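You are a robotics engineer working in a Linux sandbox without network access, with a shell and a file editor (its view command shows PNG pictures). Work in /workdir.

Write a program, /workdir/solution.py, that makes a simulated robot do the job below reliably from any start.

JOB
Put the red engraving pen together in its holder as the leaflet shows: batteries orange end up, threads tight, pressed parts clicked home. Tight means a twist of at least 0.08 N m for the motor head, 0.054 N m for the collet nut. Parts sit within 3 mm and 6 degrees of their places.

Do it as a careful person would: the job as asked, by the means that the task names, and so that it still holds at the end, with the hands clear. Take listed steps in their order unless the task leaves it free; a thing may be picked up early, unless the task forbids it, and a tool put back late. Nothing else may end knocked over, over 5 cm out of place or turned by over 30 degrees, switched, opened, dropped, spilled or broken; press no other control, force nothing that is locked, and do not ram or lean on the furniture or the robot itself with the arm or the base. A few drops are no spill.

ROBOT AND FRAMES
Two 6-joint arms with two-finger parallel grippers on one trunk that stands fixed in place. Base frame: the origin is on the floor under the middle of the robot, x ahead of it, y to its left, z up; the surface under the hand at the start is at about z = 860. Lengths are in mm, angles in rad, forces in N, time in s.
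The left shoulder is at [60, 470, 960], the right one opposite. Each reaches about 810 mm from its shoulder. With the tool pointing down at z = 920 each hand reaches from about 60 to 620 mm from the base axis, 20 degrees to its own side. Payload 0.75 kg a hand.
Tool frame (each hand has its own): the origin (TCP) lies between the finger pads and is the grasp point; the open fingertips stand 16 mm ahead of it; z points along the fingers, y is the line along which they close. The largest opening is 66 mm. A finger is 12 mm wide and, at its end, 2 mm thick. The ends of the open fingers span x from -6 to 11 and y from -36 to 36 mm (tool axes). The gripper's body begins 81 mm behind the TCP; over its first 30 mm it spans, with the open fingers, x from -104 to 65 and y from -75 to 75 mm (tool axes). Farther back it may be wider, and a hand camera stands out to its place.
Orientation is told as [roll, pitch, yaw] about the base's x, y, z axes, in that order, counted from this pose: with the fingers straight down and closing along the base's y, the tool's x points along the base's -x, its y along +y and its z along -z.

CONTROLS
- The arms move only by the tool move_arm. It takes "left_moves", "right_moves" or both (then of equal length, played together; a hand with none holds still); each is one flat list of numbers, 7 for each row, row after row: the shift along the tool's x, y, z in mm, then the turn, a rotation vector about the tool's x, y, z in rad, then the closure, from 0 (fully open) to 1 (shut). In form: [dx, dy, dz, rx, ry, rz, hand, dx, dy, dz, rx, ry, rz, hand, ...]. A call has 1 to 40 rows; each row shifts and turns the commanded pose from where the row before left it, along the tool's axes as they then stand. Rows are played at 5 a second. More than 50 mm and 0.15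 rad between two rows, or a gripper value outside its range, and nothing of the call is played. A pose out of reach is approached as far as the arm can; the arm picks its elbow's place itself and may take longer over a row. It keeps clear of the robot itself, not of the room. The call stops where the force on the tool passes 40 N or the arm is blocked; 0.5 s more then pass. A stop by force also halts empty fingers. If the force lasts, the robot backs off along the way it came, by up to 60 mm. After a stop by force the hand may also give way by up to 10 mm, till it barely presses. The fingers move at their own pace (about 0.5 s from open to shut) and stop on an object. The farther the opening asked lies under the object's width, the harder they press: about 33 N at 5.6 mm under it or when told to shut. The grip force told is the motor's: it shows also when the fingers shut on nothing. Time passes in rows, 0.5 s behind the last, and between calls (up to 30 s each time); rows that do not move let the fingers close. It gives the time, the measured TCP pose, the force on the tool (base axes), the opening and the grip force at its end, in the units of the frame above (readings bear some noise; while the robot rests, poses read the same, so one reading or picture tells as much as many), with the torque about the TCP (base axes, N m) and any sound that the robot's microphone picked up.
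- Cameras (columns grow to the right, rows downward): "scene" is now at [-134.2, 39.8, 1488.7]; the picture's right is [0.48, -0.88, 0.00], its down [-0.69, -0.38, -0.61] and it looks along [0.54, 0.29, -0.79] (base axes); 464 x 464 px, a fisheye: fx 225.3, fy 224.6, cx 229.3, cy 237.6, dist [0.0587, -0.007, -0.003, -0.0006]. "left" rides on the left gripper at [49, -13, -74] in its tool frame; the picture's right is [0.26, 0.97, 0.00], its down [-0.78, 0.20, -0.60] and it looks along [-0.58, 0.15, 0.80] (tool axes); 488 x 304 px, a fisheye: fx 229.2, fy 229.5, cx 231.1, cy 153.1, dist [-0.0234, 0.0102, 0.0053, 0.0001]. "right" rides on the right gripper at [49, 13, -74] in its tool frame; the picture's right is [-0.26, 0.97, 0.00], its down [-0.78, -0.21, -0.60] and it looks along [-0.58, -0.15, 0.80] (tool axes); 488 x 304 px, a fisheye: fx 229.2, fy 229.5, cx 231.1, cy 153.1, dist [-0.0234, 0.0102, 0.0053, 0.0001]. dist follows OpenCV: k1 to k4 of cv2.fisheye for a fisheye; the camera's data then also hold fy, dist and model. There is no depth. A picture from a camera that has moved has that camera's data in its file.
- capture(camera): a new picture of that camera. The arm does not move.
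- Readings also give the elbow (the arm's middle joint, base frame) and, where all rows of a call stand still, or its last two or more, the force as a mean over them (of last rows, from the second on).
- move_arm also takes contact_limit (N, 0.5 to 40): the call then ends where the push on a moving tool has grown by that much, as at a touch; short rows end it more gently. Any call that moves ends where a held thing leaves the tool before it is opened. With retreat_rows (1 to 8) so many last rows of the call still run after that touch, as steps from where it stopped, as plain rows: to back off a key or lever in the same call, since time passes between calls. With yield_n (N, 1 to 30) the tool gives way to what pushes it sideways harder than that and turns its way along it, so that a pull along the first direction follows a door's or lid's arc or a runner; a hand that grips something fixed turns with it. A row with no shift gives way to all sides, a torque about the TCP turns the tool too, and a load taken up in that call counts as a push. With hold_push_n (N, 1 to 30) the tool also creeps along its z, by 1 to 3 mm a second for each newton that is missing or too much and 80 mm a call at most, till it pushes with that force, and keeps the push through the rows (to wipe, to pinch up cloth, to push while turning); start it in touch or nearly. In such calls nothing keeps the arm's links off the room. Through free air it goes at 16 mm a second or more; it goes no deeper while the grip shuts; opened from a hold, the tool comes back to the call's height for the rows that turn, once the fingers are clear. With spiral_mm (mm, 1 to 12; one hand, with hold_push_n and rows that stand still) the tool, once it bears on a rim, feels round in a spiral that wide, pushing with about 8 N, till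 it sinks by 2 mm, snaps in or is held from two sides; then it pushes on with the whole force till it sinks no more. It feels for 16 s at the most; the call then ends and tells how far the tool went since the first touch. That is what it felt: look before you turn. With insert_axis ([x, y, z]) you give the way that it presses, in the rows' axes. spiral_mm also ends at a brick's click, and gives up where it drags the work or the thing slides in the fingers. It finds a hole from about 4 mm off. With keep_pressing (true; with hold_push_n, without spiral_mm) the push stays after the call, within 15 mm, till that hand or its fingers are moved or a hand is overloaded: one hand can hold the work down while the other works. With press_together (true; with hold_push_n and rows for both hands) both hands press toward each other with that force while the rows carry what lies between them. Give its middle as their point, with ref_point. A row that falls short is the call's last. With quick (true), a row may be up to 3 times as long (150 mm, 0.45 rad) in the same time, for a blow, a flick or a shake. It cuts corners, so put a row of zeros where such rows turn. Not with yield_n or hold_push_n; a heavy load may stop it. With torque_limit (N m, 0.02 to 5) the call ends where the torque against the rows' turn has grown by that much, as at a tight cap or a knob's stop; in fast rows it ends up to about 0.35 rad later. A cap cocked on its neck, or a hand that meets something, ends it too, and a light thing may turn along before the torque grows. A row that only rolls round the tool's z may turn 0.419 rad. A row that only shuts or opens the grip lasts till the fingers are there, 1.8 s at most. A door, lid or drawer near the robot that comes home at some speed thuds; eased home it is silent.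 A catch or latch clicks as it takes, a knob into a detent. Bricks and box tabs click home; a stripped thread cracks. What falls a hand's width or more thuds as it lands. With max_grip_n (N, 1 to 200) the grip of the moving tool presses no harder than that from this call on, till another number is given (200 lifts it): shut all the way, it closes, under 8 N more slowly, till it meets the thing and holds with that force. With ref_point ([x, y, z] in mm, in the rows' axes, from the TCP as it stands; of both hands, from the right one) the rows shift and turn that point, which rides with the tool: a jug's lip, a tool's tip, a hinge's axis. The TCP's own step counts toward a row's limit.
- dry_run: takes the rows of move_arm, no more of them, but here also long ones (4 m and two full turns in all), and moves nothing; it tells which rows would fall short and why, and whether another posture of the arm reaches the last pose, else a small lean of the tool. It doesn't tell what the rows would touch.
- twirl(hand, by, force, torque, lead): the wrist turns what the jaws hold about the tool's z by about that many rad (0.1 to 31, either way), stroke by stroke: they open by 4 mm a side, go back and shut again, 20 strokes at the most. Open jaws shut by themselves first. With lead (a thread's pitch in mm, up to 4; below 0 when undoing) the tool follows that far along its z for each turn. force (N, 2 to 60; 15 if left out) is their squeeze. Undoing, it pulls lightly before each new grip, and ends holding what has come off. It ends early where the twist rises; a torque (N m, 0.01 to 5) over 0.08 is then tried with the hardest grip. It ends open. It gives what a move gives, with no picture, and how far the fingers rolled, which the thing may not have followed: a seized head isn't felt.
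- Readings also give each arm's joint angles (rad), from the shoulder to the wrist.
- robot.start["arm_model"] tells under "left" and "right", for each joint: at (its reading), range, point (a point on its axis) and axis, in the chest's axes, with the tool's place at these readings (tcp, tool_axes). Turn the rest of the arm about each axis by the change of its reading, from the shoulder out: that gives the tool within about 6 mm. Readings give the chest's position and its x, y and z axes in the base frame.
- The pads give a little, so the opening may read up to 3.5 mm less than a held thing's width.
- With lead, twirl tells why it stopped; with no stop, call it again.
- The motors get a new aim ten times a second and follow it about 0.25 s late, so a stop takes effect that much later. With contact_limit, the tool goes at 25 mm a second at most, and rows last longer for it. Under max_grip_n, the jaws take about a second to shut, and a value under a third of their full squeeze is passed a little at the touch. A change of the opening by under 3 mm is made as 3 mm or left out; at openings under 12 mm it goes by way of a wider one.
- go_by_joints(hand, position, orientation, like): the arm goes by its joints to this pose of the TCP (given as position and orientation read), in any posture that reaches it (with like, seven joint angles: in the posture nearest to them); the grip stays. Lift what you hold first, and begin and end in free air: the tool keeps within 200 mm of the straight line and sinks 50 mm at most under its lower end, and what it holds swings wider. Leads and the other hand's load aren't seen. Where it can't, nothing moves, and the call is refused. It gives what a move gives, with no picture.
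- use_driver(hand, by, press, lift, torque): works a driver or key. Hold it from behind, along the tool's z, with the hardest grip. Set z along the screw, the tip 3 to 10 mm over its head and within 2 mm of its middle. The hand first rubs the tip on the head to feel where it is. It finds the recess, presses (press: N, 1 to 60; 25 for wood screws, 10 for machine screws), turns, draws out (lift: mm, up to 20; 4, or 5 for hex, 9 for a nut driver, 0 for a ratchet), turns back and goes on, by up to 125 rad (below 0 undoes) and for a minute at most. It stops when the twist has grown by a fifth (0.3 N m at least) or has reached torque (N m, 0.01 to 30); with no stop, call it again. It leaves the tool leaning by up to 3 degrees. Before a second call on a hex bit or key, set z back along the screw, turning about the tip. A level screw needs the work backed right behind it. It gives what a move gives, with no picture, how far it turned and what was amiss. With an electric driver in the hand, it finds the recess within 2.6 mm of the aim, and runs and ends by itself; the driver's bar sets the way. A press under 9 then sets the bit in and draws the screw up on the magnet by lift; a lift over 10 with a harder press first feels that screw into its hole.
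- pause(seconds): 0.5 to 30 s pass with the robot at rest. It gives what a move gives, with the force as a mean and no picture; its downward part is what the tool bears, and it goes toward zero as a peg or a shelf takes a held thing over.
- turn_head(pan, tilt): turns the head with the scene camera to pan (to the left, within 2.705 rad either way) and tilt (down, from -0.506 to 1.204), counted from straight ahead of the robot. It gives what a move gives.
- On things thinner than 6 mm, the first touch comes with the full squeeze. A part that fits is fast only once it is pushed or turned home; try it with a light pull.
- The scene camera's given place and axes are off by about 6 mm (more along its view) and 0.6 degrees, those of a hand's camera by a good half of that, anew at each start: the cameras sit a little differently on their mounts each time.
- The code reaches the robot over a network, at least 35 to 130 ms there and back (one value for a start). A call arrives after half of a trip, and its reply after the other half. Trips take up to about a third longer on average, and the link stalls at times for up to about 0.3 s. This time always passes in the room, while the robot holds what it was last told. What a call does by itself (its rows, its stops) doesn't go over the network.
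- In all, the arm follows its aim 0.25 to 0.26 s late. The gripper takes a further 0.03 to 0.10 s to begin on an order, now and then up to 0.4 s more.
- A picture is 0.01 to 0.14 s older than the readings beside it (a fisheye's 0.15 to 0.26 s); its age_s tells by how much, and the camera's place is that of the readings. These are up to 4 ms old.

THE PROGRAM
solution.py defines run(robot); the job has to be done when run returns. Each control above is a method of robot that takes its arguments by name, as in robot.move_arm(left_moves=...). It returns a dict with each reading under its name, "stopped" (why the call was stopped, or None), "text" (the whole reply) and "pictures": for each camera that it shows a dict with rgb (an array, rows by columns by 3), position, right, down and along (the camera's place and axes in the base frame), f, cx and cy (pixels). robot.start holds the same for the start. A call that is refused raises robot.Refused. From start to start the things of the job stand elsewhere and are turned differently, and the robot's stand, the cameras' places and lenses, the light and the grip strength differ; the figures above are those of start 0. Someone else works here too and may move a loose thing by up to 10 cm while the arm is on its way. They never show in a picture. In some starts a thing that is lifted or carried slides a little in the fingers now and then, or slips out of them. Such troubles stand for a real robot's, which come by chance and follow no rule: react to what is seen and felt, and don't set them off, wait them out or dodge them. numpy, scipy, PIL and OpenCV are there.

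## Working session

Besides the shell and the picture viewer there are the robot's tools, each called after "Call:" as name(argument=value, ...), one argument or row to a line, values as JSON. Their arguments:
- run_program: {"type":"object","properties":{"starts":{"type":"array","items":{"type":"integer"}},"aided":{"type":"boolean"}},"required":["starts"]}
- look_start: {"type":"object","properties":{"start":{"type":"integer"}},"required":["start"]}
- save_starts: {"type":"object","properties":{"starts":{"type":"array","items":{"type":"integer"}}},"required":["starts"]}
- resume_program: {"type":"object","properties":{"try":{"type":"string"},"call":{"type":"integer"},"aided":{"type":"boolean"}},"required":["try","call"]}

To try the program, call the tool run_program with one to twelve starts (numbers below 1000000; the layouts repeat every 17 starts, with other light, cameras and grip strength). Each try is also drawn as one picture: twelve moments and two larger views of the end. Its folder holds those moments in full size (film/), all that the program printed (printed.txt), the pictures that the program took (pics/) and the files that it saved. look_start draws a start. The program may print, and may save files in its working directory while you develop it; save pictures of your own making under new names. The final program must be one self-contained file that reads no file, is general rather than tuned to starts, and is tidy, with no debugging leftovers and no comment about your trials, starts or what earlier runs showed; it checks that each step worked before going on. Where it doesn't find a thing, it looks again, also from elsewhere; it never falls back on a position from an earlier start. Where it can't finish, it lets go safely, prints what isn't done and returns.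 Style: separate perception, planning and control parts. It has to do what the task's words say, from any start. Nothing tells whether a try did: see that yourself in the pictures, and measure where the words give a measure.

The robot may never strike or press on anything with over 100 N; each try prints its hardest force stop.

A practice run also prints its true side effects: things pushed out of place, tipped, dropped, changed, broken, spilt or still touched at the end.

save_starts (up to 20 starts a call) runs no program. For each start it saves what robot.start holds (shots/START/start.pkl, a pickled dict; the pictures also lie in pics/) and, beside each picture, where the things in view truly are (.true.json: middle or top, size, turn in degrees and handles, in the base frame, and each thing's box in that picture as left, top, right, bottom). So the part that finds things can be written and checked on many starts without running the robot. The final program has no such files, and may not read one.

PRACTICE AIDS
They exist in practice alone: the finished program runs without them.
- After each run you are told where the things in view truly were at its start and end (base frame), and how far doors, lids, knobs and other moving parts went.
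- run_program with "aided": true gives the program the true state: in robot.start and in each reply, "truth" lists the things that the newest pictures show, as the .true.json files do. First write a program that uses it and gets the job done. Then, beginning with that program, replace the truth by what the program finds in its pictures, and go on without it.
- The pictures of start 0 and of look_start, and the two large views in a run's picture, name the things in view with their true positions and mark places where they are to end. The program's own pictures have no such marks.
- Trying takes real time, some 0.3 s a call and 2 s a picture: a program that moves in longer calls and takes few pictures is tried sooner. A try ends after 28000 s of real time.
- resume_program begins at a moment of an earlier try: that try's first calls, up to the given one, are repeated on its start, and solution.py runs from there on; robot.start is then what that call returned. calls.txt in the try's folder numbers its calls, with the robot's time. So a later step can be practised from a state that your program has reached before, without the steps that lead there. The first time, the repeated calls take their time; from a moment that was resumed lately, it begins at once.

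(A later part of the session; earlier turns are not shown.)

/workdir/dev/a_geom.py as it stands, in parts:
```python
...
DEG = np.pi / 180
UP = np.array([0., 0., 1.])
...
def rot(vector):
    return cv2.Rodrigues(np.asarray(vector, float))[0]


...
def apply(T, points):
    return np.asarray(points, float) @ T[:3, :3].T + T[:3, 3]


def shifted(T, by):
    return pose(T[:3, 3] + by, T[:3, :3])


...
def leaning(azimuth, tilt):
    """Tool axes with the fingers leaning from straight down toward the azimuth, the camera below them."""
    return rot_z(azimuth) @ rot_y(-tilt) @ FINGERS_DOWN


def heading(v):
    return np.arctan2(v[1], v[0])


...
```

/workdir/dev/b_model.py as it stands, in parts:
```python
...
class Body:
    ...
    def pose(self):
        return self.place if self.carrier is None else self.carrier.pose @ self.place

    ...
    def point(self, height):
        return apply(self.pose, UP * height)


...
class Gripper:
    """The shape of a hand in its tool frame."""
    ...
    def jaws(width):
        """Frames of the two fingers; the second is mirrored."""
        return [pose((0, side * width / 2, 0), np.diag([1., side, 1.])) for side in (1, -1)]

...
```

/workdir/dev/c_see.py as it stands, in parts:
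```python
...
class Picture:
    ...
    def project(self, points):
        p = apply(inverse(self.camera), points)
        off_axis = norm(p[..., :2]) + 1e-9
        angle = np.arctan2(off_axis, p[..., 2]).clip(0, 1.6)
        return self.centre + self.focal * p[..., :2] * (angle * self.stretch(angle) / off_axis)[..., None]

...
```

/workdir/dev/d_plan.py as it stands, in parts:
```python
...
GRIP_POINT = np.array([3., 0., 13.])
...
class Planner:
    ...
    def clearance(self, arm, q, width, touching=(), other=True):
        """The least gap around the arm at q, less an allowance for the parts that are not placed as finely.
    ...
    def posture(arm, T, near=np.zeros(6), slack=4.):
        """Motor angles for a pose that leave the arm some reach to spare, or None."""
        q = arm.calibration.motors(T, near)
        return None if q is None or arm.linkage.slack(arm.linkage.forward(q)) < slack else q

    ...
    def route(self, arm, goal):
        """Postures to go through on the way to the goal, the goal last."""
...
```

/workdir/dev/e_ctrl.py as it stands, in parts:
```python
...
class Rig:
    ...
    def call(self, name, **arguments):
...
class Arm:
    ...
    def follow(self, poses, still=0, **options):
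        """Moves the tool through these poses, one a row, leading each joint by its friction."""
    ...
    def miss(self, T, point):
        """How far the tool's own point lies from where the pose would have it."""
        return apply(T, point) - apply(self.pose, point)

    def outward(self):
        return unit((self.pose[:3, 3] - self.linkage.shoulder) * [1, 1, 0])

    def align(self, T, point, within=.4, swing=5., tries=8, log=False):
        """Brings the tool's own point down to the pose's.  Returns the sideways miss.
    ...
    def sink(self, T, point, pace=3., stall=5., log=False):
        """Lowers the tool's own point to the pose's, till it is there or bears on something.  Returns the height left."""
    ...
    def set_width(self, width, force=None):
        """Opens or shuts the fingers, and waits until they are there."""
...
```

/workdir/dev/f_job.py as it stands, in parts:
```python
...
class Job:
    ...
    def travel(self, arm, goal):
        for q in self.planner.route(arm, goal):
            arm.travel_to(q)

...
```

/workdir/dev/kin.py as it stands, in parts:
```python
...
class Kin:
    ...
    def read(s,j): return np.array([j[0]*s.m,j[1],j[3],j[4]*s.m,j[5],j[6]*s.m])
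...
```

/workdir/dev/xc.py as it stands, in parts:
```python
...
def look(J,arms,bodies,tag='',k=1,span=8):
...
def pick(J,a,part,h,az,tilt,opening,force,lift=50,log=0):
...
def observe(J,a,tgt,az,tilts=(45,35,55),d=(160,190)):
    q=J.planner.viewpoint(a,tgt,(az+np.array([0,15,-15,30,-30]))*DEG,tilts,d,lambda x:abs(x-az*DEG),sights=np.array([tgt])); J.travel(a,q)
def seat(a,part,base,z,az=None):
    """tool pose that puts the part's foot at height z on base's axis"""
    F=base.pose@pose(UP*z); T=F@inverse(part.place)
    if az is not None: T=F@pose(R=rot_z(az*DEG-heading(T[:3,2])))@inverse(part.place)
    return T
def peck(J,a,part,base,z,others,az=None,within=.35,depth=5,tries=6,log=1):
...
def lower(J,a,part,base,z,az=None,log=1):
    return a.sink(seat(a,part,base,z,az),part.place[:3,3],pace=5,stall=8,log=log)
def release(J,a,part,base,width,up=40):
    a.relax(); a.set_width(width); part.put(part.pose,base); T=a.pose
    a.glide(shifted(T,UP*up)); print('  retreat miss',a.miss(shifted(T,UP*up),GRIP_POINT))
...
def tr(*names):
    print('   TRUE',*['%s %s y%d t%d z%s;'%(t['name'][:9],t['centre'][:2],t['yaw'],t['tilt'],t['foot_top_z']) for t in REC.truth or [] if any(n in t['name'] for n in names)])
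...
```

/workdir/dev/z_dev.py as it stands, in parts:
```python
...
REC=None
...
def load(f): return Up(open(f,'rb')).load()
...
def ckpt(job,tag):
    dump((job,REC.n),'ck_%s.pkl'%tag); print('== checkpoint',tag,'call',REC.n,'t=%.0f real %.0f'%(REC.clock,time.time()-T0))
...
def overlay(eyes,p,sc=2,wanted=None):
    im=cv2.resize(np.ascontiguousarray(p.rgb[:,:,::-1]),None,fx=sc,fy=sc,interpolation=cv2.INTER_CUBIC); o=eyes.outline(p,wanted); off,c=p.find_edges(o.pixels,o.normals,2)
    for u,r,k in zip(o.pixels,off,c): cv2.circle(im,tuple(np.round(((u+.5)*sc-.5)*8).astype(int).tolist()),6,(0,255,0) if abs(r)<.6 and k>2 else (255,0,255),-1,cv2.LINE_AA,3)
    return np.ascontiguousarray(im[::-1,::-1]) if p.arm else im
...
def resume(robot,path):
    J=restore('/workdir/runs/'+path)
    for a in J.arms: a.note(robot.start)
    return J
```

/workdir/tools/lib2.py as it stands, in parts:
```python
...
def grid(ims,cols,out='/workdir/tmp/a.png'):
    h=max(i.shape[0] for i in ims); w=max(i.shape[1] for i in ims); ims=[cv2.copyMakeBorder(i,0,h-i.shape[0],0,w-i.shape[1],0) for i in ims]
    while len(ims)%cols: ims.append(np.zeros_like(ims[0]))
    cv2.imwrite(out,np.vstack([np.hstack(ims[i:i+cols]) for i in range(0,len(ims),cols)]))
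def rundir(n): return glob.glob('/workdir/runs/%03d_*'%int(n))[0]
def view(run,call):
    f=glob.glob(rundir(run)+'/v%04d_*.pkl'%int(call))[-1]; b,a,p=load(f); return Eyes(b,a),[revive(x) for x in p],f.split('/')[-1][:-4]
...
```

View /workdir/tmp/a.png

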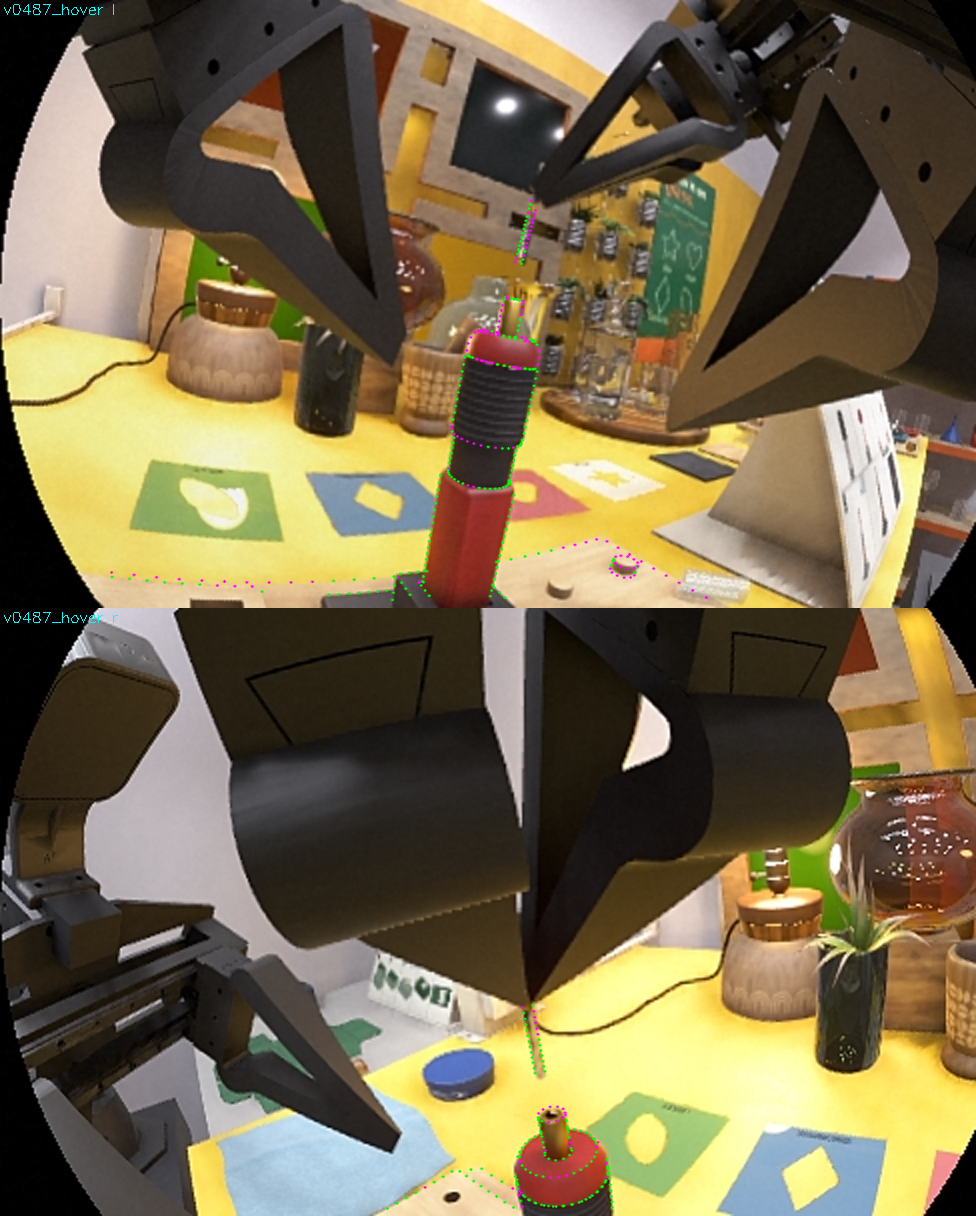

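```bash
cd /workdir && cat > dev/x21.py <<'EOF'
def observe2(J,a,tgt,az,tilt,dist,drop):
    R=leaning(az*DEG,tilt*DEG); ray=rot(-drop*DEG*a.mount[:3,0]*-1)@a.mount[:3,2]
    if (R@ray)[2]>(R@a.mount[:3,2])[2]: ray=rot(-drop*DEG*a.mount[:3,0])@a.mount[:3,2]
    T=pose(tgt-R@(a.mount[:3,3]+ray*dist),R); q=J.planner.posture(a,T)
    print('observe2',R@ray,'clear',J.planner.clearance(a,q,66)); J.travel(a,q)
def main(robot):
    J=resume(robot,'031_start13/ck_held.pkl'); L,R=J.arms; P=J.planner; a=R
    b=J.parts['barrel']; H=J.holder; m=J.parts['motor head']; s=J.parts['sleeve']; r=J.parts['nose ring']; u=J.parts['burr']
    observe2(J,L,m.point(70),-45,35,135,18)
    look(J,[L,R],[b,u],'steep')
    foot=lambda:u.place[:3,3]; out=a.outward(); side=np.cross(UP,out)
    for o,t in ((0,0),(.6,0),(-.6,0),(0,.6),(0,-.6),(1,0),(0,1)):
        g=lambda d:shifted(seat(a,u,m,66+d,58),out*o+side*t); g0=lambda d:seat(a,u,m,66+d,58)
        rep=lambda d:(lambda v:np.array([-v@out,-v@side,-v[2]]))(a.miss(g0(d),foot()))
        n=REC.n; a.align(g(2.5),foot(),.3); 
        look(J,[L,R],[b,u],'above'); print('## want',o,t,'calls',REC.n-n,'above',rep(0))
        left=a.sink(g(-5),foot(),pace=2,stall=4,log=1)
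        look(J,[L,R],[b,u],'down'); print('## down',rep(0),a.force); tr('burr','motor')
        T=a.pose; a.follow([shifted(T,UP*d) for d in (2,4,7,10,13)])
    ckpt(J,'pecked')
EOF
./mk x21
```

```text
(no output)
```

Call:
resume_program(
  try="031_start13",
  call=487,
  aided=true,
)

```text
start 13: the program ran to its end; ended at 655 s after 7 calls; force stops 0; side effects: ek tip is still touched; picture: runs/032_start13/film.png
truly, at the start (base frame, mm): battery barrel middle [383.0, 34.0, 917.0], turned -90.0 degrees; battery middle [383.0, 89.0, 891.0], turned -90.0 degrees; battery middle [328.0, 89.0, 891.0], turned -90.0 degrees; rubber grip sleeve middle [456.0, -201.0, 872.0], turned 97.0 degrees; motor head middle [380.0, -152.0, 902.0], turned -90.0 degrees; nose ring middle [275.0, -5.0, 873.0], turned -90.0 degrees; yellow-banded burr middle [295.0, -152.0, 893.0], turned -90.0 degrees; collet nut middle [271.0, 52.0, 877.0], turned -90.0 degrees; clear guard cap middle [321.0, -233.0, 878.0], turned -53.0 degrees; pen parts board middle [335.0, -60.0, 872.0], turned -90.0 degrees; assembly holder middle [355.0, -60.0, 890.0], turned -90.0 degrees; engraving pen leaflet middle [322.0, -509.0, 993.0], turned -90.0 degrees; polishing cloth middle [335.0, 246.0, 861.0], its own corners [[236.0, 353.0, 861.0], [225.0, 159.0, 861.0], [422.0, 146.0, 862.0], [433.0, 340.0, 862.0]], 100% lying open; heart stencil middle [530.0, -235.0, 860.0], turned -94.0 degrees; star stencil middle [535.0, -370.0, 860.0], turned -87.0 degrees; leaf stencil middle [530.0, 35.0, 860.0], turned -92.0 degrees
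truly, at the end (base frame, mm): battery barrel middle [356.0, -60.0, 929.0], turned -91.0 degrees; rubber grip sleeve middle [356.0, -60.0, 997.0], turned 44.0 degrees; motor head middle [356.0, -60.0, 1000.0], turned -80.0 degrees; nose ring middle [356.0, -60.0, 1016.0], turned -90.0 degrees; yellow-banded burr middle [355.0, -61.0, 1063.0], turned -85.0 degrees; collet nut middle [272.0, 52.0, 877.0], turned -90.0 degrees; clear guard cap middle [321.0, -233.0, 878.0], turned -53.0 degrees; assembly holder middle [356.0, -60.0, 890.0], turned -91.0 degrees; pen parts board middle [336.0, -60.0, 872.0], turned -90.0 degrees; diamond stencil middle [535.0, -100.0, 860.0], turned -88.0 degrees; leaf stencil middle [530.0, 35.0, 860.0], turned -92.0 degrees; heart stencil middle [530.0, -235.0, 860.0], turned -94.0 degrees; air plant middle [691.0, -101.0, 1011.0], turned -90.0 degrees; top left drawer unit drawer middle [453.0, 35.0, 744.0], slid to 0.0 (shut 0.0, open 475.0); polishing cloth middle [335.0, 246.0, 861.0], its own corners [[236.0, 353.0, 861.0], [225.0, 159.0, 861.0], [422.0, 146.0, 862.0], [433.0, 340.0, 862.0]], 100% lying open; glass planter middle [700.0, -92.0, 917.0], turned -90.0 degrees
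truly, parts that move: top left drawer unit drawer slides from 0 (shut) to 475 (open) mm: 0 at the start, 0 to 0 on the way, 0 at the end
```

```bash
cd /workdir && ./pr 32 170
```

```text
observe2 [ 0.62 -0.5 -0.6 ] clear -32.67190934512291
REFUSED 490 go_by_joints it found no way there; nothing moved
REFUSED 491 go_by_joints it found no way there; nothing moved
REFUSED 492 go_by_joints it found no way there; nothing moved
Traceback (most recent call last):
 File "solution.py", line 1238, in run
 try: main(REC)
 ~~~~^^^^^
 File "solution.py", line 1345, in main
 observe2(J,L,m.point(70),-45,35,135,18)
 ~~~~~~~~^^^^^^^^^^^^^^^^^^^^^^^^^^^^^^^
 File "solution.py", line 1341, in observe2
 print('observe2',R@ray,'clear',J.planner.clearance(a,q,66)); J.travel(a,q)
 ~~~~~~~~^^^^^
 File "solution.py", line 1161, in travel
 arm.travel_to(q)
 ~~~~~~~~~~~~~^^^
 File "solution.py", line 1018, in travel_to
 self.travel_to(q, splits - 1)
 ~~~~~~~~~~~~~~^^^^^^^^^^^^^^^
 File "solution.py", line 1018, in travel_to
 self.travel_to(q, splits - 1)
 ~~~~~~~~~~~~~~^^^^^^^^^^^^^^^
 File "solution.py", line 1013, in travel_to
 self.swing_to(q)
 ~~~~~~~~~~~~~^^^
 File "solution.py", line 1005, in swing_to
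 self.rig.call('go_by_joints', hand=self.side, position=aim[:3, 3].tolist(),
 ~~~~~~~~~~~~~^^^^^^^^^^^^^^^^^^^^^^^^^^^^^^^^^^^^^^^^^^^^^^^^^^^^^^^^^^^^^^
 File "solution.py", line 951, in call
 raise Trouble(f'{name} was refused: {refusal}') from None
<run_path>.Trouble: go_by_joints was refused: it found no way there; nothing moved
calls 491 real 9
 
```

```bash
cd /workdir && cat > tmp/t1.py <<'EOF'
exec(open('/workdir/tools/lib2.py').read())
exec(open('/workdir/dev/xc.py').read())
REC=type('X',(),{})()
J,n=load(rundir(31)+'/ck_held.pkl'); L,R=J.arms; m=J.parts['motor head']; u=J.parts['burr']
a=L; tgt=m.point(70)
print(heading(L.pose[:3,2])/DEG, heading(R.pose[:3,2])/DEG)
qs=[(J.planner.posture(R,seat(R,u,m,z,58)),2) for z in (53,66,85)]
for az in (-30,-45,-60,-75):
  for tilt in (35,45,55,65,75):
    row=[]
    for drop in (0,15,28):
      for dist in (110,130,150,170):
        Rm=leaning(az*DEG,tilt*DEG); ray=min((rot(s*drop*DEG*a.mount[:3,0])@a.mount[:3,2] for s in (1,-1)),key=lambda r:(Rm@r)[2])
        T=pose(tgt-Rm@(a.mount[:3,3]+ray*dist),Rm); q=J.planner.posture(a,T)
        row.append('%4.0f'%J.planner.clearance(a,q,66,other=qs) if q is not None else '   -')
      row.append('(%3.0f) |'%(np.arcsin(-(Rm@ray)[2])/DEG))
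    print(az,tilt,*row)
EOF
python tmp/t1.py
```

```text
-44.50452146165422 58.272715203730236
-30 35  -39  -35  -29  -24 ( 19) |  -40  -36  -38  -28 ( 34) |  -37  -41  -39  -28 ( 47) |
-30 45  -31  -28  -24  -25 (  9) |  -38  -32  -27  -22 ( 24) |  -39  -37  -29  -28 ( 37) |
-30 55  -22  -21  -23  -12 ( -1) |  -30  -28  -23  -10 ( 14) |  -31  -28  -28  -24 ( 27) |
-30 65  -19  -21  -10    9 (-11) |  -24  -20  -10    5 (  4) |  -28  -27  -21  -12 ( 17) |
-30 75  -17   -9    9   27 (-21) |  -16   -9    2   20 ( -6) |  -25  -19   -8    3 (  7) |
-45 35  -39  -36  -24  -12 ( 19) |  -37  -41  -36  -25 ( 34) |  -37  -36  -36  -28 ( 47) |
-45 45  -30  -17  -13  -11 (  9) |  -38  -27  -21   -8 ( 24) |  -38  -39  -25  -22 ( 37) |
-45 55  -17  -11  -10   -1 ( -1) |  -25  -17   -8   10 ( 14) |  -26  -25  -19  -12 ( 27) |
-45 65   -8   -6    4   20 (-11) |  -11   -5    8   26 (  4) |  -22  -19   -7    5 ( 17) |
-45 75   -2    3   20   36 (-21) |   -8    3   21   39 ( -6) |  -20   -4   10   22 (  7) |
-60 35  -36  -28  -21   -9 ( 19) |  -38  -37  -34  -24 ( 34) |  -38  -40  -36  -27 ( 47) |
-60 45  -26  -13    1    8 (  9) |  -37  -24  -12    3 ( 24) |  -39  -34  -19  -11 ( 37) |
-60 55  -10    2    8   18 ( -1) |  -20   -3    9   24 ( 14) |  -22  -14   -7    7 ( 27) |
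-60 65    5   12   23   36 (-11) |   -7    9   22   31 (  4) |  -19   -8   10   21 ( 17) |
-60 75    8   13   25   41 (-21) |   -5   12   24   31 ( -6) |  -15    3   21   37 (  7) |
-75 35  -34  -26  -17   -9 ( 19) |  -39  -39  -30  -24 ( 34) |  -37  -39  -36  -22 ( 47) |
-75 45  -20  -10    3   17 (  9) |  -36  -22  -12    3 ( 24) |  -40  -32  -16   -1 ( 37) |
-75 55   -5   11   24   36 ( -1) |  -17   -3   14   34 ( 14) |  -20  -12    7   19 ( 27) |
-75 65   11   15   28   41 (-11) |   -2   15   26   38 (  4) |  -14    1   16   31 ( 17) |
-75 75   11   13   25   41 (-21) |    1   18   28   39 ( -6) |   -9    8   25   41 (  7) |
```

```bash
cd /workdir && sed -i 's/observe2(J,L,m.point(70),-45,35,135,18)/observe2(J,L,m.point(70),-58,55,165,15)/' dev/x21.py && ./mk x21
```

```text
(no output)
```

Call:
resume_program(
  try="031_start13",
  call=487,
  aided=true,
)

```text
start 13: the program ran to its end; ended at 780 s after 109 calls; force stops 0; side effects: ek tip is still touched; picture: runs/033_start13/film.png
truly, at the start (base frame, mm): battery barrel middle [383.0, 34.0, 917.0], turned -90.0 degrees; battery middle [383.0, 89.0, 891.0], turned -90.0 degrees; battery middle [328.0, 89.0, 891.0], turned -90.0 degrees; rubber grip sleeve middle [456.0, -201.0, 872.0], turned 97.0 degrees; motor head middle [380.0, -152.0, 902.0], turned -90.0 degrees; nose ring middle [275.0, -5.0, 873.0], turned -90.0 degrees; yellow-banded burr middle [295.0, -152.0, 893.0], turned -90.0 degrees; collet nut middle [271.0, 52.0, 877.0], turned -90.0 degrees; clear guard cap middle [321.0, -233.0, 878.0], turned -53.0 degrees; pen parts board middle [335.0, -60.0, 872.0], turned -90.0 degrees; assembly holder middle [355.0, -60.0, 890.0], turned -90.0 degrees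; engraving pen leaflet middle [322.0, -509.0, 993.0], turned -90.0 degrees; polishing cloth middle [335.0, 246.0, 861.0], its own corners [[236.0, 353.0, 861.0], [225.0, 159.0, 861.0], [422.0, 146.0, 862.0], [433.0, 340.0, 862.0]], 100% lying open; heart stencil middle [530.0, -235.0, 860.0], turned -94.0 degrees; star stencil middle [535.0, -370.0, 860.0], turned -87.0 degrees; leaf stencil middle [530.0, 35.0, 860.0], turned -92.0 degrees
truly, at the end (base frame, mm): battery barrel middle [356.0, -60.0, 929.0], turned -91.0 degrees; rubber grip sleeve middle [356.0, -60.0, 997.0], turned 44.0 degrees; motor head middle [356.0, -60.0, 1000.0], turned -80.0 degrees; nose ring middle [356.0, -60.0, 1016.0], turned -90.0 degrees; yellow-banded burr middle [358.0, -56.0, 1065.0], turned -87.0 degrees; collet nut middle [272.0, 52.0, 877.0], turned -90.0 degrees; clear guard cap middle [321.0, -233.0, 878.0], turned -53.0 degrees; assembly holder middle [356.0, -60.0, 890.0], turned -91.0 degrees; pen parts board middle [336.0, -60.0, 872.0], turned -90.0 degrees; diamond stencil middle [535.0, -100.0, 860.0], turned -88.0 degrees; leaf stencil middle [530.0, 35.0, 860.0], turned -92.0 degrees; heart stencil middle [530.0, -235.0, 860.0], turned -94.0 degrees; polishing cloth middle [335.0, 246.0, 861.0], its own corners [[236.0, 353.0, 861.0], [225.0, 159.0, 861.0], [422.0, 146.0, 862.0], [433.0, 340.0, 862.0]], 100% lying open; air plant middle [691.0, -101.0, 1011.0], turned -90.0 degrees; top left drawer unit drawer middle [453.0, 35.0, 744.0], slid to 0.0 (shut 0.0, open 475.0); silver polish tin lid middle [505.0, 250.0, 879.0], turned -90.0 degrees
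truly, parts that move: top left drawer unit drawer slides from 0 (shut) to 475 (open) mm: 0 at the start, 0 to 0 on the way, 0 at the end
```

```bash
cd /workdir && ./pr 33 170
```

```text
observe2 [ 0.59 -0.77 -0.24] clear 25.44479168178232
 look 492 steep cpu 0.4 l [-0.46 0.02 0.18 0.07 0.11 -0.06] 0.53 r [-0.05 0. 0.18 0.03 -0.02 0.07] 0.58
 barrel [355.14 -59.78 881.06] axis [0.32 0.19] yaw -2.5 moved [-0.02 0.02 -0.02 0.07 0.07 0.02] 0.65/5 0.00/0
 burr [ 354.96 -59.15 1044.17] axis [-1.22 -0.84] yaw 5.1 moved [-0.72 -0.82 0.12 -1.11 0.63 0.08] 0.37/29 0.59/26
 look 497 above cpu 0.4 l [-0.06 0.04 0.12 -0. 0. -0.01] 0.52 r [ 0.1 -0.07 0.18 0.05 -0.03 0.1 ] 0.60
 barrel [355.11 -59.78 881.04] axis [0.36 0.25] yaw -2.5 moved [-0.03 0. -0.02 -0.05 0.04 0.02] 0.58/5 0.00/0
 burr [ 356.21 -58.63 1036.68] axis [-0. -0.47] yaw 4.3 moved [ 0.23 0.1 0.19 0.8 -0.5 0.09] 0.32/29 0.69/26
## want 0 0 calls 5 above [0.48 0.18 3.65]
 sink 497 [-0.17 -0.52 -8.65] [-0.5 0.9 3.4]
 sink 498 [ 0.31 0.5 -5.11] [1. 1.5 2.6]
 sink 499 [ 0.16 0.22 -4.12] [0.3 0.7 3.3]
 sink 500 [ 0.16 0.23 -2.42] [-0.1 -0.4 3.2]
 sink 501 [ 0.26 0.41 -0.52] [-0.1 0.3 0.9]
 look 504 down cpu 0.4 l [-0.02 0.01 0.09 0.01 -0.01 -0.02] 0.51 r [ 0.32 -0.01 -0.13 0.01 -0.11 0.1 ] 0.61
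 barrel [355.09 -59.74 881.04] axis [0.31 0.16] yaw -2.5 moved [-0.02 0.03 -0.01 0.08 -0.05 0. ] 0.55/4 0.00/0
 burr [ 355.78 -59.41 1028.83] axis [0.6 0.85] yaw 4.4 moved [-0.02 -0.61 -0.14 -1.33 0.58 0.12] 0.19/23 0.63/20
## down [-0.16 0.05 -4.21] [ 0.3 -0.1 2.9]
 TRUE motor hea [356.0, -60.0] y-80 t0 z[967.0, 1033.0]; yellow-ba [356.0, -60.0] y-86 t2 z[1029.0, 1067.0];
 look 512 above cpu 0.4 l [-0.02 0.13 -0.06 -0.01 0.02 -0.01] 0.51 r [ 0.03 -0.18 -0.1 0.05 0.01 0.07] 0.59
 barrel [355.03 -59.73 881.05] axis [0.5 0.13] yaw -2.4 moved [-0.06 0.02 0.01 0.03 0.19 0.02] 0.57/4 0.00/0
 burr [ 357.58 -57.51 1036.16] axis [-1.38 -2.19] yaw 4.1 moved [ 0.84 0.95 -0.08 2.4 -1.7 0.04] 0.25/29 0.67/26
## want 0.6 0 calls 7 above [2.23 0.11 3.12]
 sink 512 [-0.91 -1.39 -8.12] [-0.2 1.3 3. ]
 sink 513 [-0.82 -0.78 -6.5 ] [ 0.8 -0.5 2.6]
 sink 514 [-0.44 -0.36 -3.49] [0.2 0.4 3.1]
 sink 515 [-0.8 -0.62 -2.5 ] [0.1 0.7 2.5]
 sink 516 [-0.25 0.34 0.51] [0.5 0.7 2.9]
 look 519 down cpu 0.4 l [-0.05 0.05 -0.01 0.01 0. -0.01] 0.49 r [ 0.12 -0.02 -0.12 0.01 0.02 0.05] 0.62
 barrel [355.03 -59.73 881.05] axis [0.47 0.13] yaw -2.4 moved [-0. -0. 0. -0. -0.03 0.01] 0.55/4 0.00/0
 burr [ 356.7 -58.95 1027.58] axis [-0.56 -1.06] yaw 4.2 moved [-0.33 -0.58 -0.16 -1.07 0.78 0.07] 0.12/23 0.66/20
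## down [ 0.6 -0.1 -5.47] [0.1 0.4 2.6]
 TRUE motor hea [356.0, -60.0] y-80 t0 z[967.0, 1033.0]; yellow-ba [356.0, -60.0] y-87 t1 z[1028.0, 1066.0];
 look 526 above cpu 0.4 l [ 0.07 -0.06 0.03 0. 0.02 -0.01] 0.50 r [-0.2 0.05 0.24 -0.03 -0.03 0.04] 0.62
 barrel [355.01 -59.74 881.04] axis [0.52 0.18] yaw -2.4 moved [-0.02 -0.01 -0.01 -0.05 0.05 0.01] 0.58/4 0.00/0
 burr [ 356.17 -59.36 1035.24] axis [0.73 0.58] yaw 3.6 moved [-0.47 -0.25 0.24 -0.4 0.36 0.05] 0.24/29 0.73/26
## want -0.6 0 calls 6 above [-0.21 0.13 2.21]
 sink 526 [-0.17 -0.41 -7.21] [-1. -0.1 2.5]
 sink 527 [ 0.66 0.8 -3.83] [0.7 1.3 2.8]
 sink 528 [ 0.74 0.32 -3.34] [-0.3 1.3 3.7]
 sink 529 [ 0.94 0.91 -0.35] [-0.6 1.1 2.9]
 look 532 down cpu 0.4 l [ 0.03 0.1 -0.08 0. 0.01 -0.01] 0.52 r [ 0.17 -0.05 -0.02 0.03 0.01 0. ] 0.61
 barrel [355.11 -59.67 881.04] axis [ 0.07 -0.13] yaw -2.4 moved [ 0.1 0.06 0.01 0.31 -0.45 0.03] 0.55/4 0.00/0
 burr [ 355.45 -59.98 1028.57] axis [-0.08 -0.32] yaw 3.8 moved [ 0.31 0.09 -0.04 0.96 -0.85 -0.02] 0.27/23 0.71/20
## down [ 0.13 -0.1 -4.47] [-0.8 0.2 2.2]
 TRUE motor hea [355.0, -61.0] y-80 t0 z[967.0, 1033.0]; yellow-ba [356.0, -61.0] y-87 t3 z[1029.0, 1067.0];
 look 540 above cpu 0.3 l [-0.05 -0.17 0.06 0.01 -0.01 -0.01] 0.49 r [ 0.06 0.25 0.11 -0.02 -0.03 0. ] 0.60
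 barrel [355.02 -59.75 881.03] axis [0.45 0.22] yaw -2.4 moved [-0.1 -0.08 -0.02 -0.35 0.38 0.01] 0.57/4 0.00/0
 burr [ 354.83 -59.57 1034.61] axis [0.9 0.88] yaw 3.5 moved [-0.12 0.03 0.1 -1. 0.77 0.01] 0.22/29 0.70/26
## want 0 0.6 calls 7 above [-1.13 0.89 1.59]
 sink 540 [ 0.85 0.73 -6.59] [-0.6 0.1 2.4]
 sink 541 [ 0.76 0.81 -6.11] [-0.5 0.8 3.5]
 sink 542 [ 0.6 0.43 -4.99] [-0.5 -0.8 0.8]
 sink 543 [ 0.33 0.42 -3.9 ] [1.3 1.9 5.3]
 sink 544 [-0.19 -0.21 -3.84] [1.7 1.6 7.5]
 sink 545 [-0.7 -0.89 -3.75] [0.5 1.7 7.8]
 look 548 down cpu 0.4 l [ 0.06 -0.14 -0.01 -0. 0.04 -0. ] 0.50 r [-0.31 0.01 -0.18 0.01 -0.04 0.06] 0.61
 barrel [354.87 -59.91 881.03] axis [1.08 0.94] yaw -2.3 moved [-0.14 -0.16 0.01 -0.72 0.63 0.08] 0.58/5 0.00/0
 burr [ 356.66 -57.29 1032.36] axis [-0.06 -0.78] yaw 3.5 moved [-0.15 0.36 -0.17 1. -0.46 0.05] 0.23/29 0.66/26
## down [-0.54 0.95 -0.62] [1.7 2.4 7.5]
 TRUE motor hea [357.0, -59.0] y-80 t1 z[967.0, 1033.0]; yellow-ba [357.0, -58.0] y-87 t2 z[1033.0, 1071.0];
 look 555 above cpu 0.5 l [ 0.03 0.07 0.03 -0.01 0.01 0.01] 0.50 r [ 0.06 0.06 0.01 -0. -0. -0.07] 0.62
 barrel [355.02 -59.74 881.02] axis [0.5 0.22] yaw -2.3 moved [ 0.15 0.18 -0.01 0.72 -0.58 0.02] 0.61/5 0.00/0
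 burr [ 358.99 -56.65 1034.86] axis [0.59 0.56] yaw 3.9 moved [ 0.5 0.43 -0. 0.39 -0.53 -0.08] 0.24/29 0.77/26
## want 0 -0.6 calls 6 above [ 3.58 -0.69 1.85]
 sink 555 [-2.21 -2.87 -6.85] [0.7 0.4 2.9]
 sink 556 [-1.97 -1.92 -4.01] [1. 0.5 3.3]
 sink 557 [-2.57 -2.53 -3.64] [1.8 3.4 4.5]
 sink 558 [-3.03 -3.6 -3.57] [3.3 3.7 6.8]
 look 561 down cpu 0.4 l [-0.04 -0.03 -0. -0.01 0.03 0.01] 0.51 r [-0.18 -0.08 0.17 0.01 -0. -0.02] 0.62
 barrel [354.94 -59.9 881.02] axis [0.94 0.87] yaw -2.2 moved [-0.08 -0.16 -0.01 -0.65 0.44 0.05] 0.60/5 0.00/0
 burr [ 359.62 -55.78 1032.24] axis [ 0.1 -0.25] yaw 3.8 moved [-0.51 -0.42 0.17 0.28 -0.13 -0.03] 0.26/29 0.76/26
## down [ 2.74 -0.73 -0.74] [2.9 3.8 8.4]
 TRUE motor hea [357.0, -59.0] y-80 t1 z[967.0, 1033.0]; yellow-ba [360.0, -57.0] y-87 t4 z[1033.0, 1071.0];
 look 573 above cpu 0.4 l [ 0. 0. -0.06 0. 0.01 0. ] 0.51 r [ 0.15 0.02 -0.1 -0.03 0.02 -0.05] 0.62
 barrel [355.07 -59.75 881.02] axis [0.43 0.28] yaw -2.2 moved [ 0.13 0.15 0. 0.59 -0.5 0.02] 0.59/5 0.00/0
 burr [ 358.69 -55.31 1035.7 ] axis [0.88 0.61] yaw 3.7 moved [ 0.43 0.3 -0.11 0.11 -0.17 -0.05] 0.35/29 0.77/26
## want 1 0 calls 11 above [4.44 0.15 2.69]
 sink 573 [-1.93 -2.9 -7.69] [-0.2 0.7 3. ]
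 sink 574 [-1.55 -1.73 -3.96] [0.6 1.7 2.9]
 sink 575 [-2.1 -2.4 -3.69] [2. 2.6 6. ]
 sink 576 [-2.86 -3.16 -3.58] [2. 4.4 8.2]
 look 579 down cpu 0.4 l [-0. -0.01 0.16 0.01 -0.03 -0. ] 0.51 r [-0.17 0.09 0.26 -0. 0.01 -0.03] 0.62
 barrel [354.95 -59.92 880.98] axis [0.9 0.92] yaw -2.2 moved [-0.13 -0.17 -0.03 -0.64 0.47 0.06] 0.62/5 0.00/0
 burr [ 359.24 -54.61 1032.32] axis [1.31 1.15] yaw 3.7 moved [-0.48 -0.33 0.27 -1.02 0.7 -0.01] 0.29/29 0.77/26
## down [ 3.44 0.13 -0.63] [2.8 3.8 8. ]
 TRUE motor hea [357.0, -59.0] y-80 t1 z[967.0, 1033.0]; yellow-ba [360.0, -55.0] y-87 t5 z[1033.0, 1071.0];
 look 588 above cpu 0.4 l [ 0.01 0.11 0.08 0.01 -0.01 0. ] 0.50 r [ 0.06 0.01 -0.14 -0. 0.01 -0.02] 0.62
 barrel [355.05 -59.76 880.97] axis [0.45 0.22] yaw -2.1 moved [ 0.1 0.17 -0.01 0.7 -0.45 0.02] 0.62/5 0.00/0
 burr [ 356.8 -55.99 1035.14] axis [1.2 0.99] yaw 3.9 moved [ 0.17 0.16 -0.14 -0.21 0.17 -0.01] 0.27/29 0.76/26
## want 0 1 calls 8 above [2.91 1.4 2.17]
 sink 588 [-1.41 -2.62 -7.17] [0.3 1. 1.1]
 sink 589 [-1.49 -2.3 -6.34] [0.9 1.3 2.6]
 sink 590 [-1.5 -2.66 -4.06] [1.8 2.8 4.7]
 sink 591 [-2.35 -3.33 -3.76] [3.1 3.8 8.4]
 sink 592 [-2.48 -3.51 -3.8 ] [2.8 3.8 8.8]
 look 595 down cpu 0.4 l [-0.05 0.03 0.01 -0. 0. -0. ] 0.49 r [-0.04 -0.15 -0.03 0.02 0.01 0.01] 0.61
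 barrel [354.92 -59.94 880.97] axis [0.97 0.94] yaw -2.1 moved [-0.13 -0.18 -0. -0.72 0.52 0.06] 0.60/5 0.00/0
 burr [ 357.52 -55. 1032.29] axis [1.36 0.87] yaw 3.7 moved [-0.48 -0.57 -0.02 -0.68 0.65 0.03] 0.21/29 0.73/26
## down [ 2. 1.41 -0.64] [3. 4.2 8.6]
 TRUE motor hea [357.0, -59.0] y-80 t1 z[967.0, 1033.0]; yellow-ba [358.0, -56.0] y-87 t3 z[1033.0, 1071.0];
== checkpoint pecked call 596 t=780 real 135
calls 596 real 135
 
```

```bash
cd /workdir && cat > tools/crop.py <<'EOF'
# crop.py run name h scale side call... : raw+overlay crops about a body's point
exec(open('/workdir/tools/lib2.py').read())
run,name,h,sc,side=sys.argv[1],sys.argv[2],float(sys.argv[3]),float(sys.argv[4]),sys.argv[5]; top=[];bot=[]
W=int(os.environ.get('W',160)); Hh=int(os.environ.get('H',230))
for c in sys.argv[6:]:
    e,ps,nm=view(run,c); b=[x for x in e.bodies if x.name.startswith(name)][0]
    for p in ps:
        if p.arm.side[0] not in side: continue
        u=p.project(b.point(h)); cx,cy=int((487-u[0])*sc),int((303-u[1])*sc)
        for im,l in ((np.ascontiguousarray(cv2.resize(p.rgb[::-1,::-1,::-1],None,fx=sc,fy=sc,interpolation=cv2.INTER_CUBIC)),top),(overlay(e,p,sc),bot)):
            im=cv2.copyMakeBorder(im,Hh,Hh,W,W,0)[max(cy,0):cy+2*Hh,max(cx,0):cx+2*W].copy(); cv2.putText(im,nm[1:]+' '+p.arm.side[0],(3,14),0,.5,(255,255,0),1); l.append(im)
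grid(top+bot,len(top))
EOF
python tools/crop.py 33 motor 74 6 l 492 497 512 540 555 573
```

```text
(no output)
```

View /workdir/tmp/a.png

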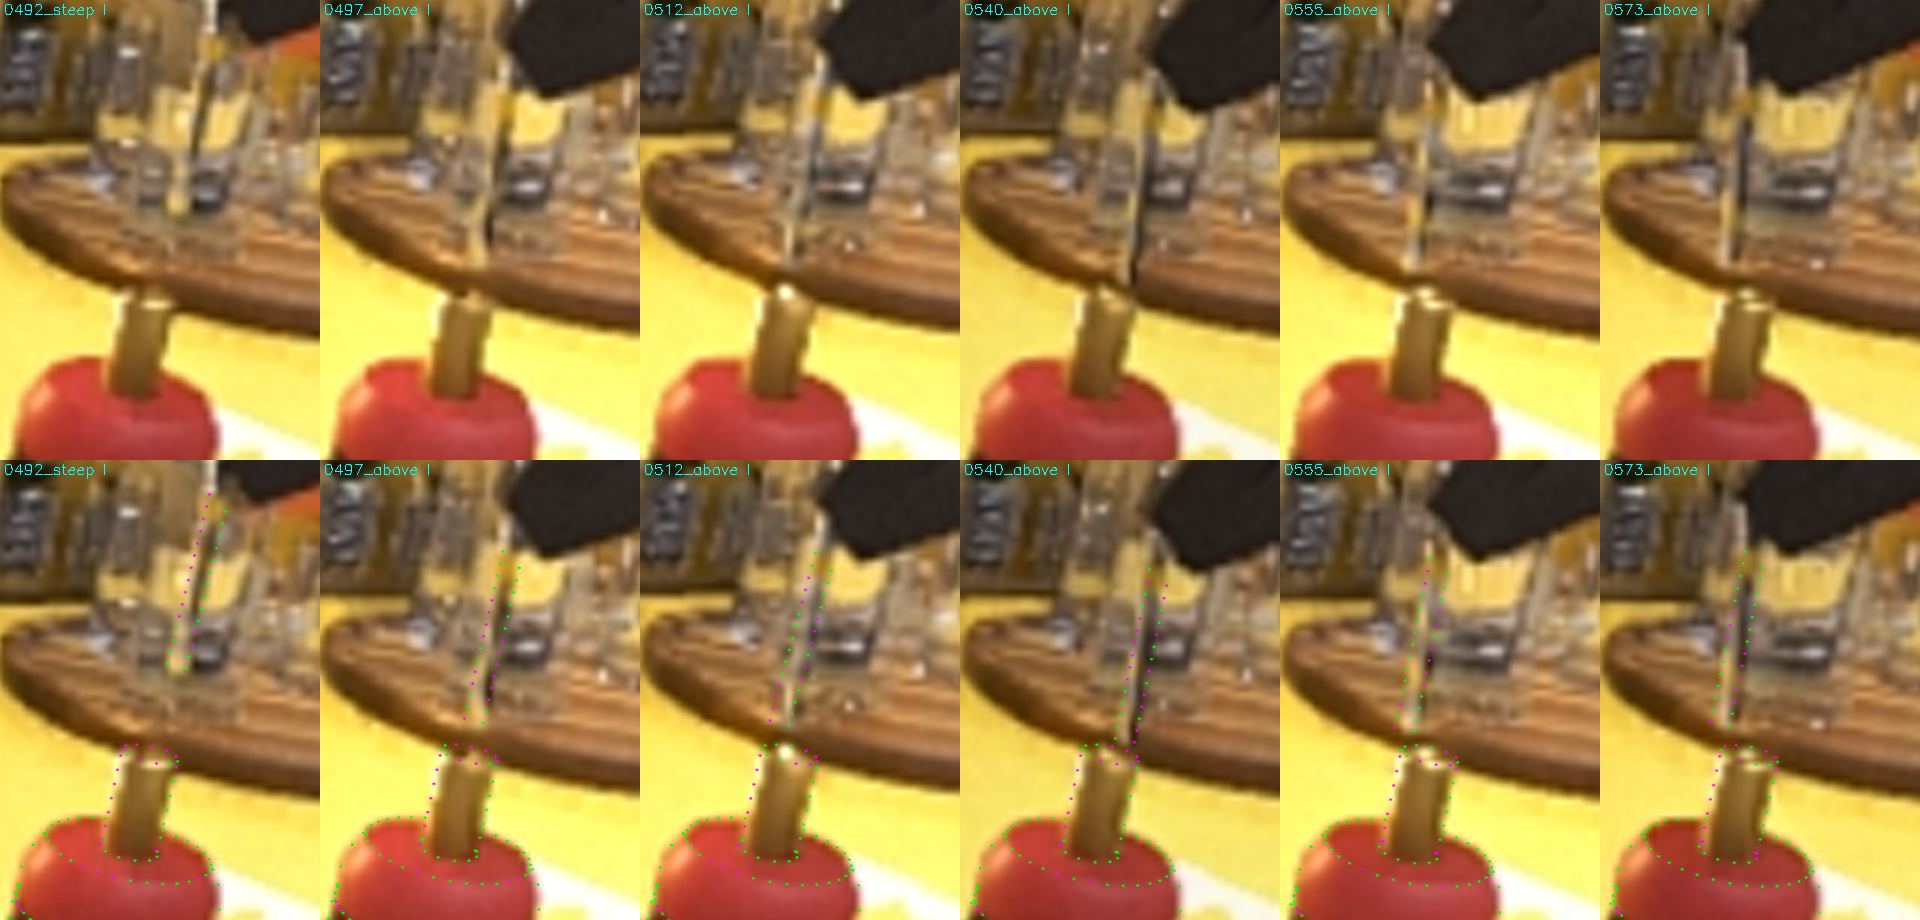

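```bash
cd /workdir && cat > tmp/t2.py <<'EOF'
exec(open('/workdir/tools/lib2.py').read())
ims=[]
for run,c in ((31,483),(31,487),(33,497),(30,420)):
    e,ps,nm=view(run,c)
    for p in ps:
        o=[a for a in e.arms if a is not p.arm][0]
        if o.width>50: continue
        sc=5; im=cv2.resize(p.rgb[:,:,::-1],None,fx=sc,fy=sc,interpolation=cv2.INTER_CUBIC)
        for jaw in Gripper.jaws(o.width):
            C=apply(o.pose@jaw,Gripper.FINGER.corners)
            for i,j in ((0,1),(0,2),(1,3),(2,3),(0,4),(1,5),(3,6),(2,7)):
                P=p.project(np.linspace(C[i],C[j],12)); cv2.polylines(im,[np.round((P+.5)*sc-.5).astype(np.int32)],False,(0,255,0),1,cv2.LINE_AA)
        u=p.project(apply(o.pose,GRIP_POINT))*sc; im=cv2.copyMakeBorder(im,300,300,300,300,0)[int(u[1]):int(u[1])+600,int(u[0])+60:int(u[0])+540][::-1,::-1]; ims.append(im)
        print(nm,o.side,o.mount[:3,3],o.given_mount[:3,3],[ (b.name,b.place[:3,3],b.place[:3,2]) for b in e.bodies if b.carrier is o])
grid(ims,4)
EOF
python tmp/t2.py
```

```text
v0483_hover right [ 49.03  14.26 -75.88] [ 49.1   13.43 -74.41] [('burr', array([21.58,  0.02, 32.64]), array([-0.71, -0.  , -0.7 ]))]
v0487_hover right [ 49.03  14.26 -75.88] [ 49.1   13.43 -74.41] [('burr', array([20.41, -0.2 , 33.74]), array([-0.67,  0.01, -0.74]))]
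v0497_above right [ 49.03  14.26 -75.88] [ 49.1   13.43 -74.41] [('burr', array([21.08, -0.1 , 33.15]), array([-0.68,  0.01, -0.73]))]
v0420_hover left [ 51.23  -8.54 -80.22] [ 49.18 -13.37 -73.93] [('nose ring', array([ 8.32,  0.17, 17.09]), array([-0.7 , -0.01, -0.71]))]
```

View /workdir/tmp/a.png

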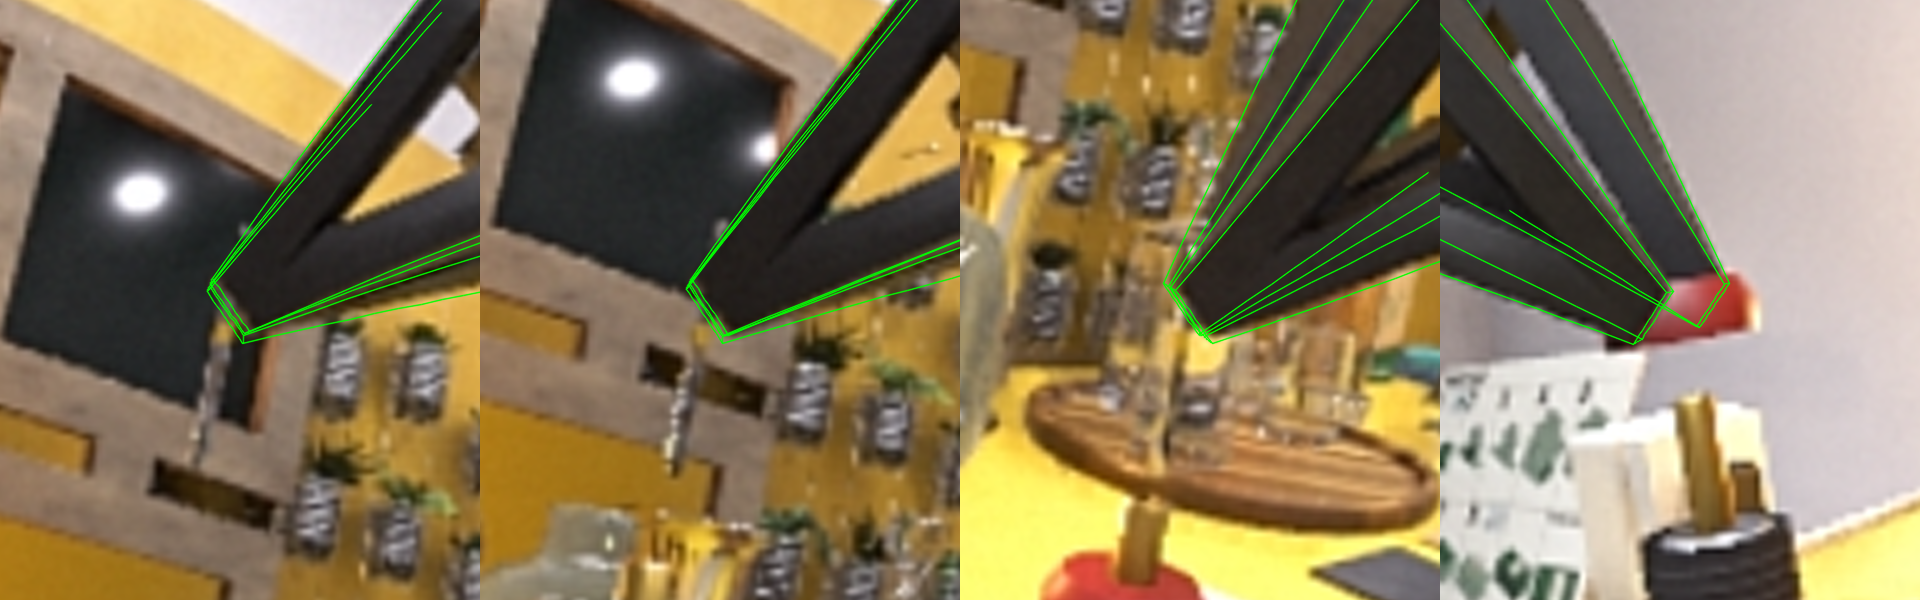

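```bash
cd /workdir
cat > dev/x22.py <<'EOF'
def main(robot):
    J=resume(robot,'031_start13/ck_held.pkl'); L,R=J.arms; P=J.planner; a=R
    b=J.parts['barrel']; H=J.holder; m=J.parts['motor head']; s=J.parts['sleeve']; r=J.parts['nose ring']; u=J.parts['burr']; n=J.parts['collet nut']
    if not peck(J,a,u,m,66,[b],58,tries=4): ckpt(J,'rim'); return
    print('left',lower(J,a,u,m,45,58))
    look(J,[L,R],[b,u],'in'); tr('burr','motor')
    release(J,a,u,m,20,45); R.set_width(66)
    look(J,[L,R],[H,b,u],'free'); tr('burr','motor'); u.place=pose(UP*u.place[2,3]); print(u.place[:3,3]); ckpt(J,'burr')
    observe(J,R,m.point(70),45,(55,45,65),(190,220))
    pick(J,L,n,8,-63,45,30,200,log=1); tr('nut')
    J.travel(L,P.posture(L,seat(L,n,m,91+25,-61)))
    look(J,[L,R],[H,b,n],'hover'); tr('nut'); ckpt(J,'held')
    if not peck(J,L,n,m,91,[b],-61,tries=4): ckpt(J,'rim'); return
    print('left',lower(J,L,n,m,69,-61))
    look(J,[L,R],[b,n],'above'); tr('nut','burr')
    print('left',lower(J,L,n,m,53,-61))
    look(J,[L,R],[b,n],'in'); tr('nut','burr'); ckpt(J,'on')
EOF
./mk x22
```

```text
(no output)
```

Call:
resume_program(
  try="031_start13",
  call=487,
  aided=true,
)

```text
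start 13: the program ran to its end; ended at 762 s after 98 calls; force stops 0; side effects: ek nut is still touched; picture: runs/034_start13/film.png
truly, at the start (base frame, mm): battery barrel middle [383.0, 34.0, 917.0], turned -90.0 degrees; battery middle [383.0, 89.0, 891.0], turned -90.0 degrees; battery middle [328.0, 89.0, 891.0], turned -90.0 degrees; rubber grip sleeve middle [456.0, -201.0, 872.0], turned 97.0 degrees; motor head middle [380.0, -152.0, 902.0], turned -90.0 degrees; nose ring middle [275.0, -5.0, 873.0], turned -90.0 degrees; yellow-banded burr middle [295.0, -152.0, 893.0], turned -90.0 degrees; collet nut middle [271.0, 52.0, 877.0], turned -90.0 degrees; clear guard cap middle [321.0, -233.0, 878.0], turned -53.0 degrees; pen parts board middle [335.0, -60.0, 872.0], turned -90.0 degrees; assembly holder middle [355.0, -60.0, 890.0], turned -90.0 degrees; engraving pen leaflet middle [322.0, -509.0, 993.0], turned -90.0 degrees; polishing cloth middle [335.0, 246.0, 861.0], its own corners [[236.0, 353.0, 861.0], [225.0, 159.0, 861.0], [422.0, 146.0, 862.0], [433.0, 340.0, 862.0]], 100% lying open; heart stencil middle [530.0, -235.0, 860.0], turned -94.0 degrees; star stencil middle [535.0, -370.0, 860.0], turned -87.0 degrees; leaf stencil middle [530.0, 35.0, 860.0], turned -92.0 degrees
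truly, at the end (base frame, mm): battery barrel middle [357.0, -61.0, 929.0], turned -91.0 degrees; rubber grip sleeve middle [358.0, -63.0, 997.0], turned 45.0 degrees; motor head middle [358.0, -63.0, 1000.0], turned -80.0 degrees; nose ring middle [358.0, -63.0, 1016.0], turned -89.0 degrees; yellow-banded burr middle [358.0, -63.0, 1042.0], turned -96.0 degrees; collet nut middle [358.0, -63.0, 1031.0], turned -84.0 degrees; clear guard cap middle [321.0, -233.0, 878.0], turned -53.0 degrees; assembly holder middle [356.0, -61.0, 890.0], turned -91.0 degrees; pen parts board middle [336.0, -60.0, 872.0], turned -90.0 degrees; diamond stencil middle [535.0, -100.0, 860.0], turned -88.0 degrees; leaf stencil middle [530.0, 35.0, 860.0], turned -92.0 degrees; heart stencil middle [530.0, -235.0, 860.0], turned -94.0 degrees; top left drawer unit drawer middle [453.0, 35.0, 744.0], slid to 0.0 (shut 0.0, open 475.0); air plant middle [691.0, -101.0, 1011.0], turned -90.0 degrees; polishing cloth middle [335.0, 246.0, 861.0], its own corners [[236.0, 353.0, 861.0], [225.0, 159.0, 861.0], [422.0, 146.0, 862.0], [433.0, 340.0, 862.0]], 100% lying open; glass planter middle [700.0, -92.0, 917.0], turned -90.0 degrees
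truly, parts that move: top left drawer unit drawer slides from 0 (shut) to 475 (open) mm: 0 at the start, 0 to 0 on the way, 0 at the end
```

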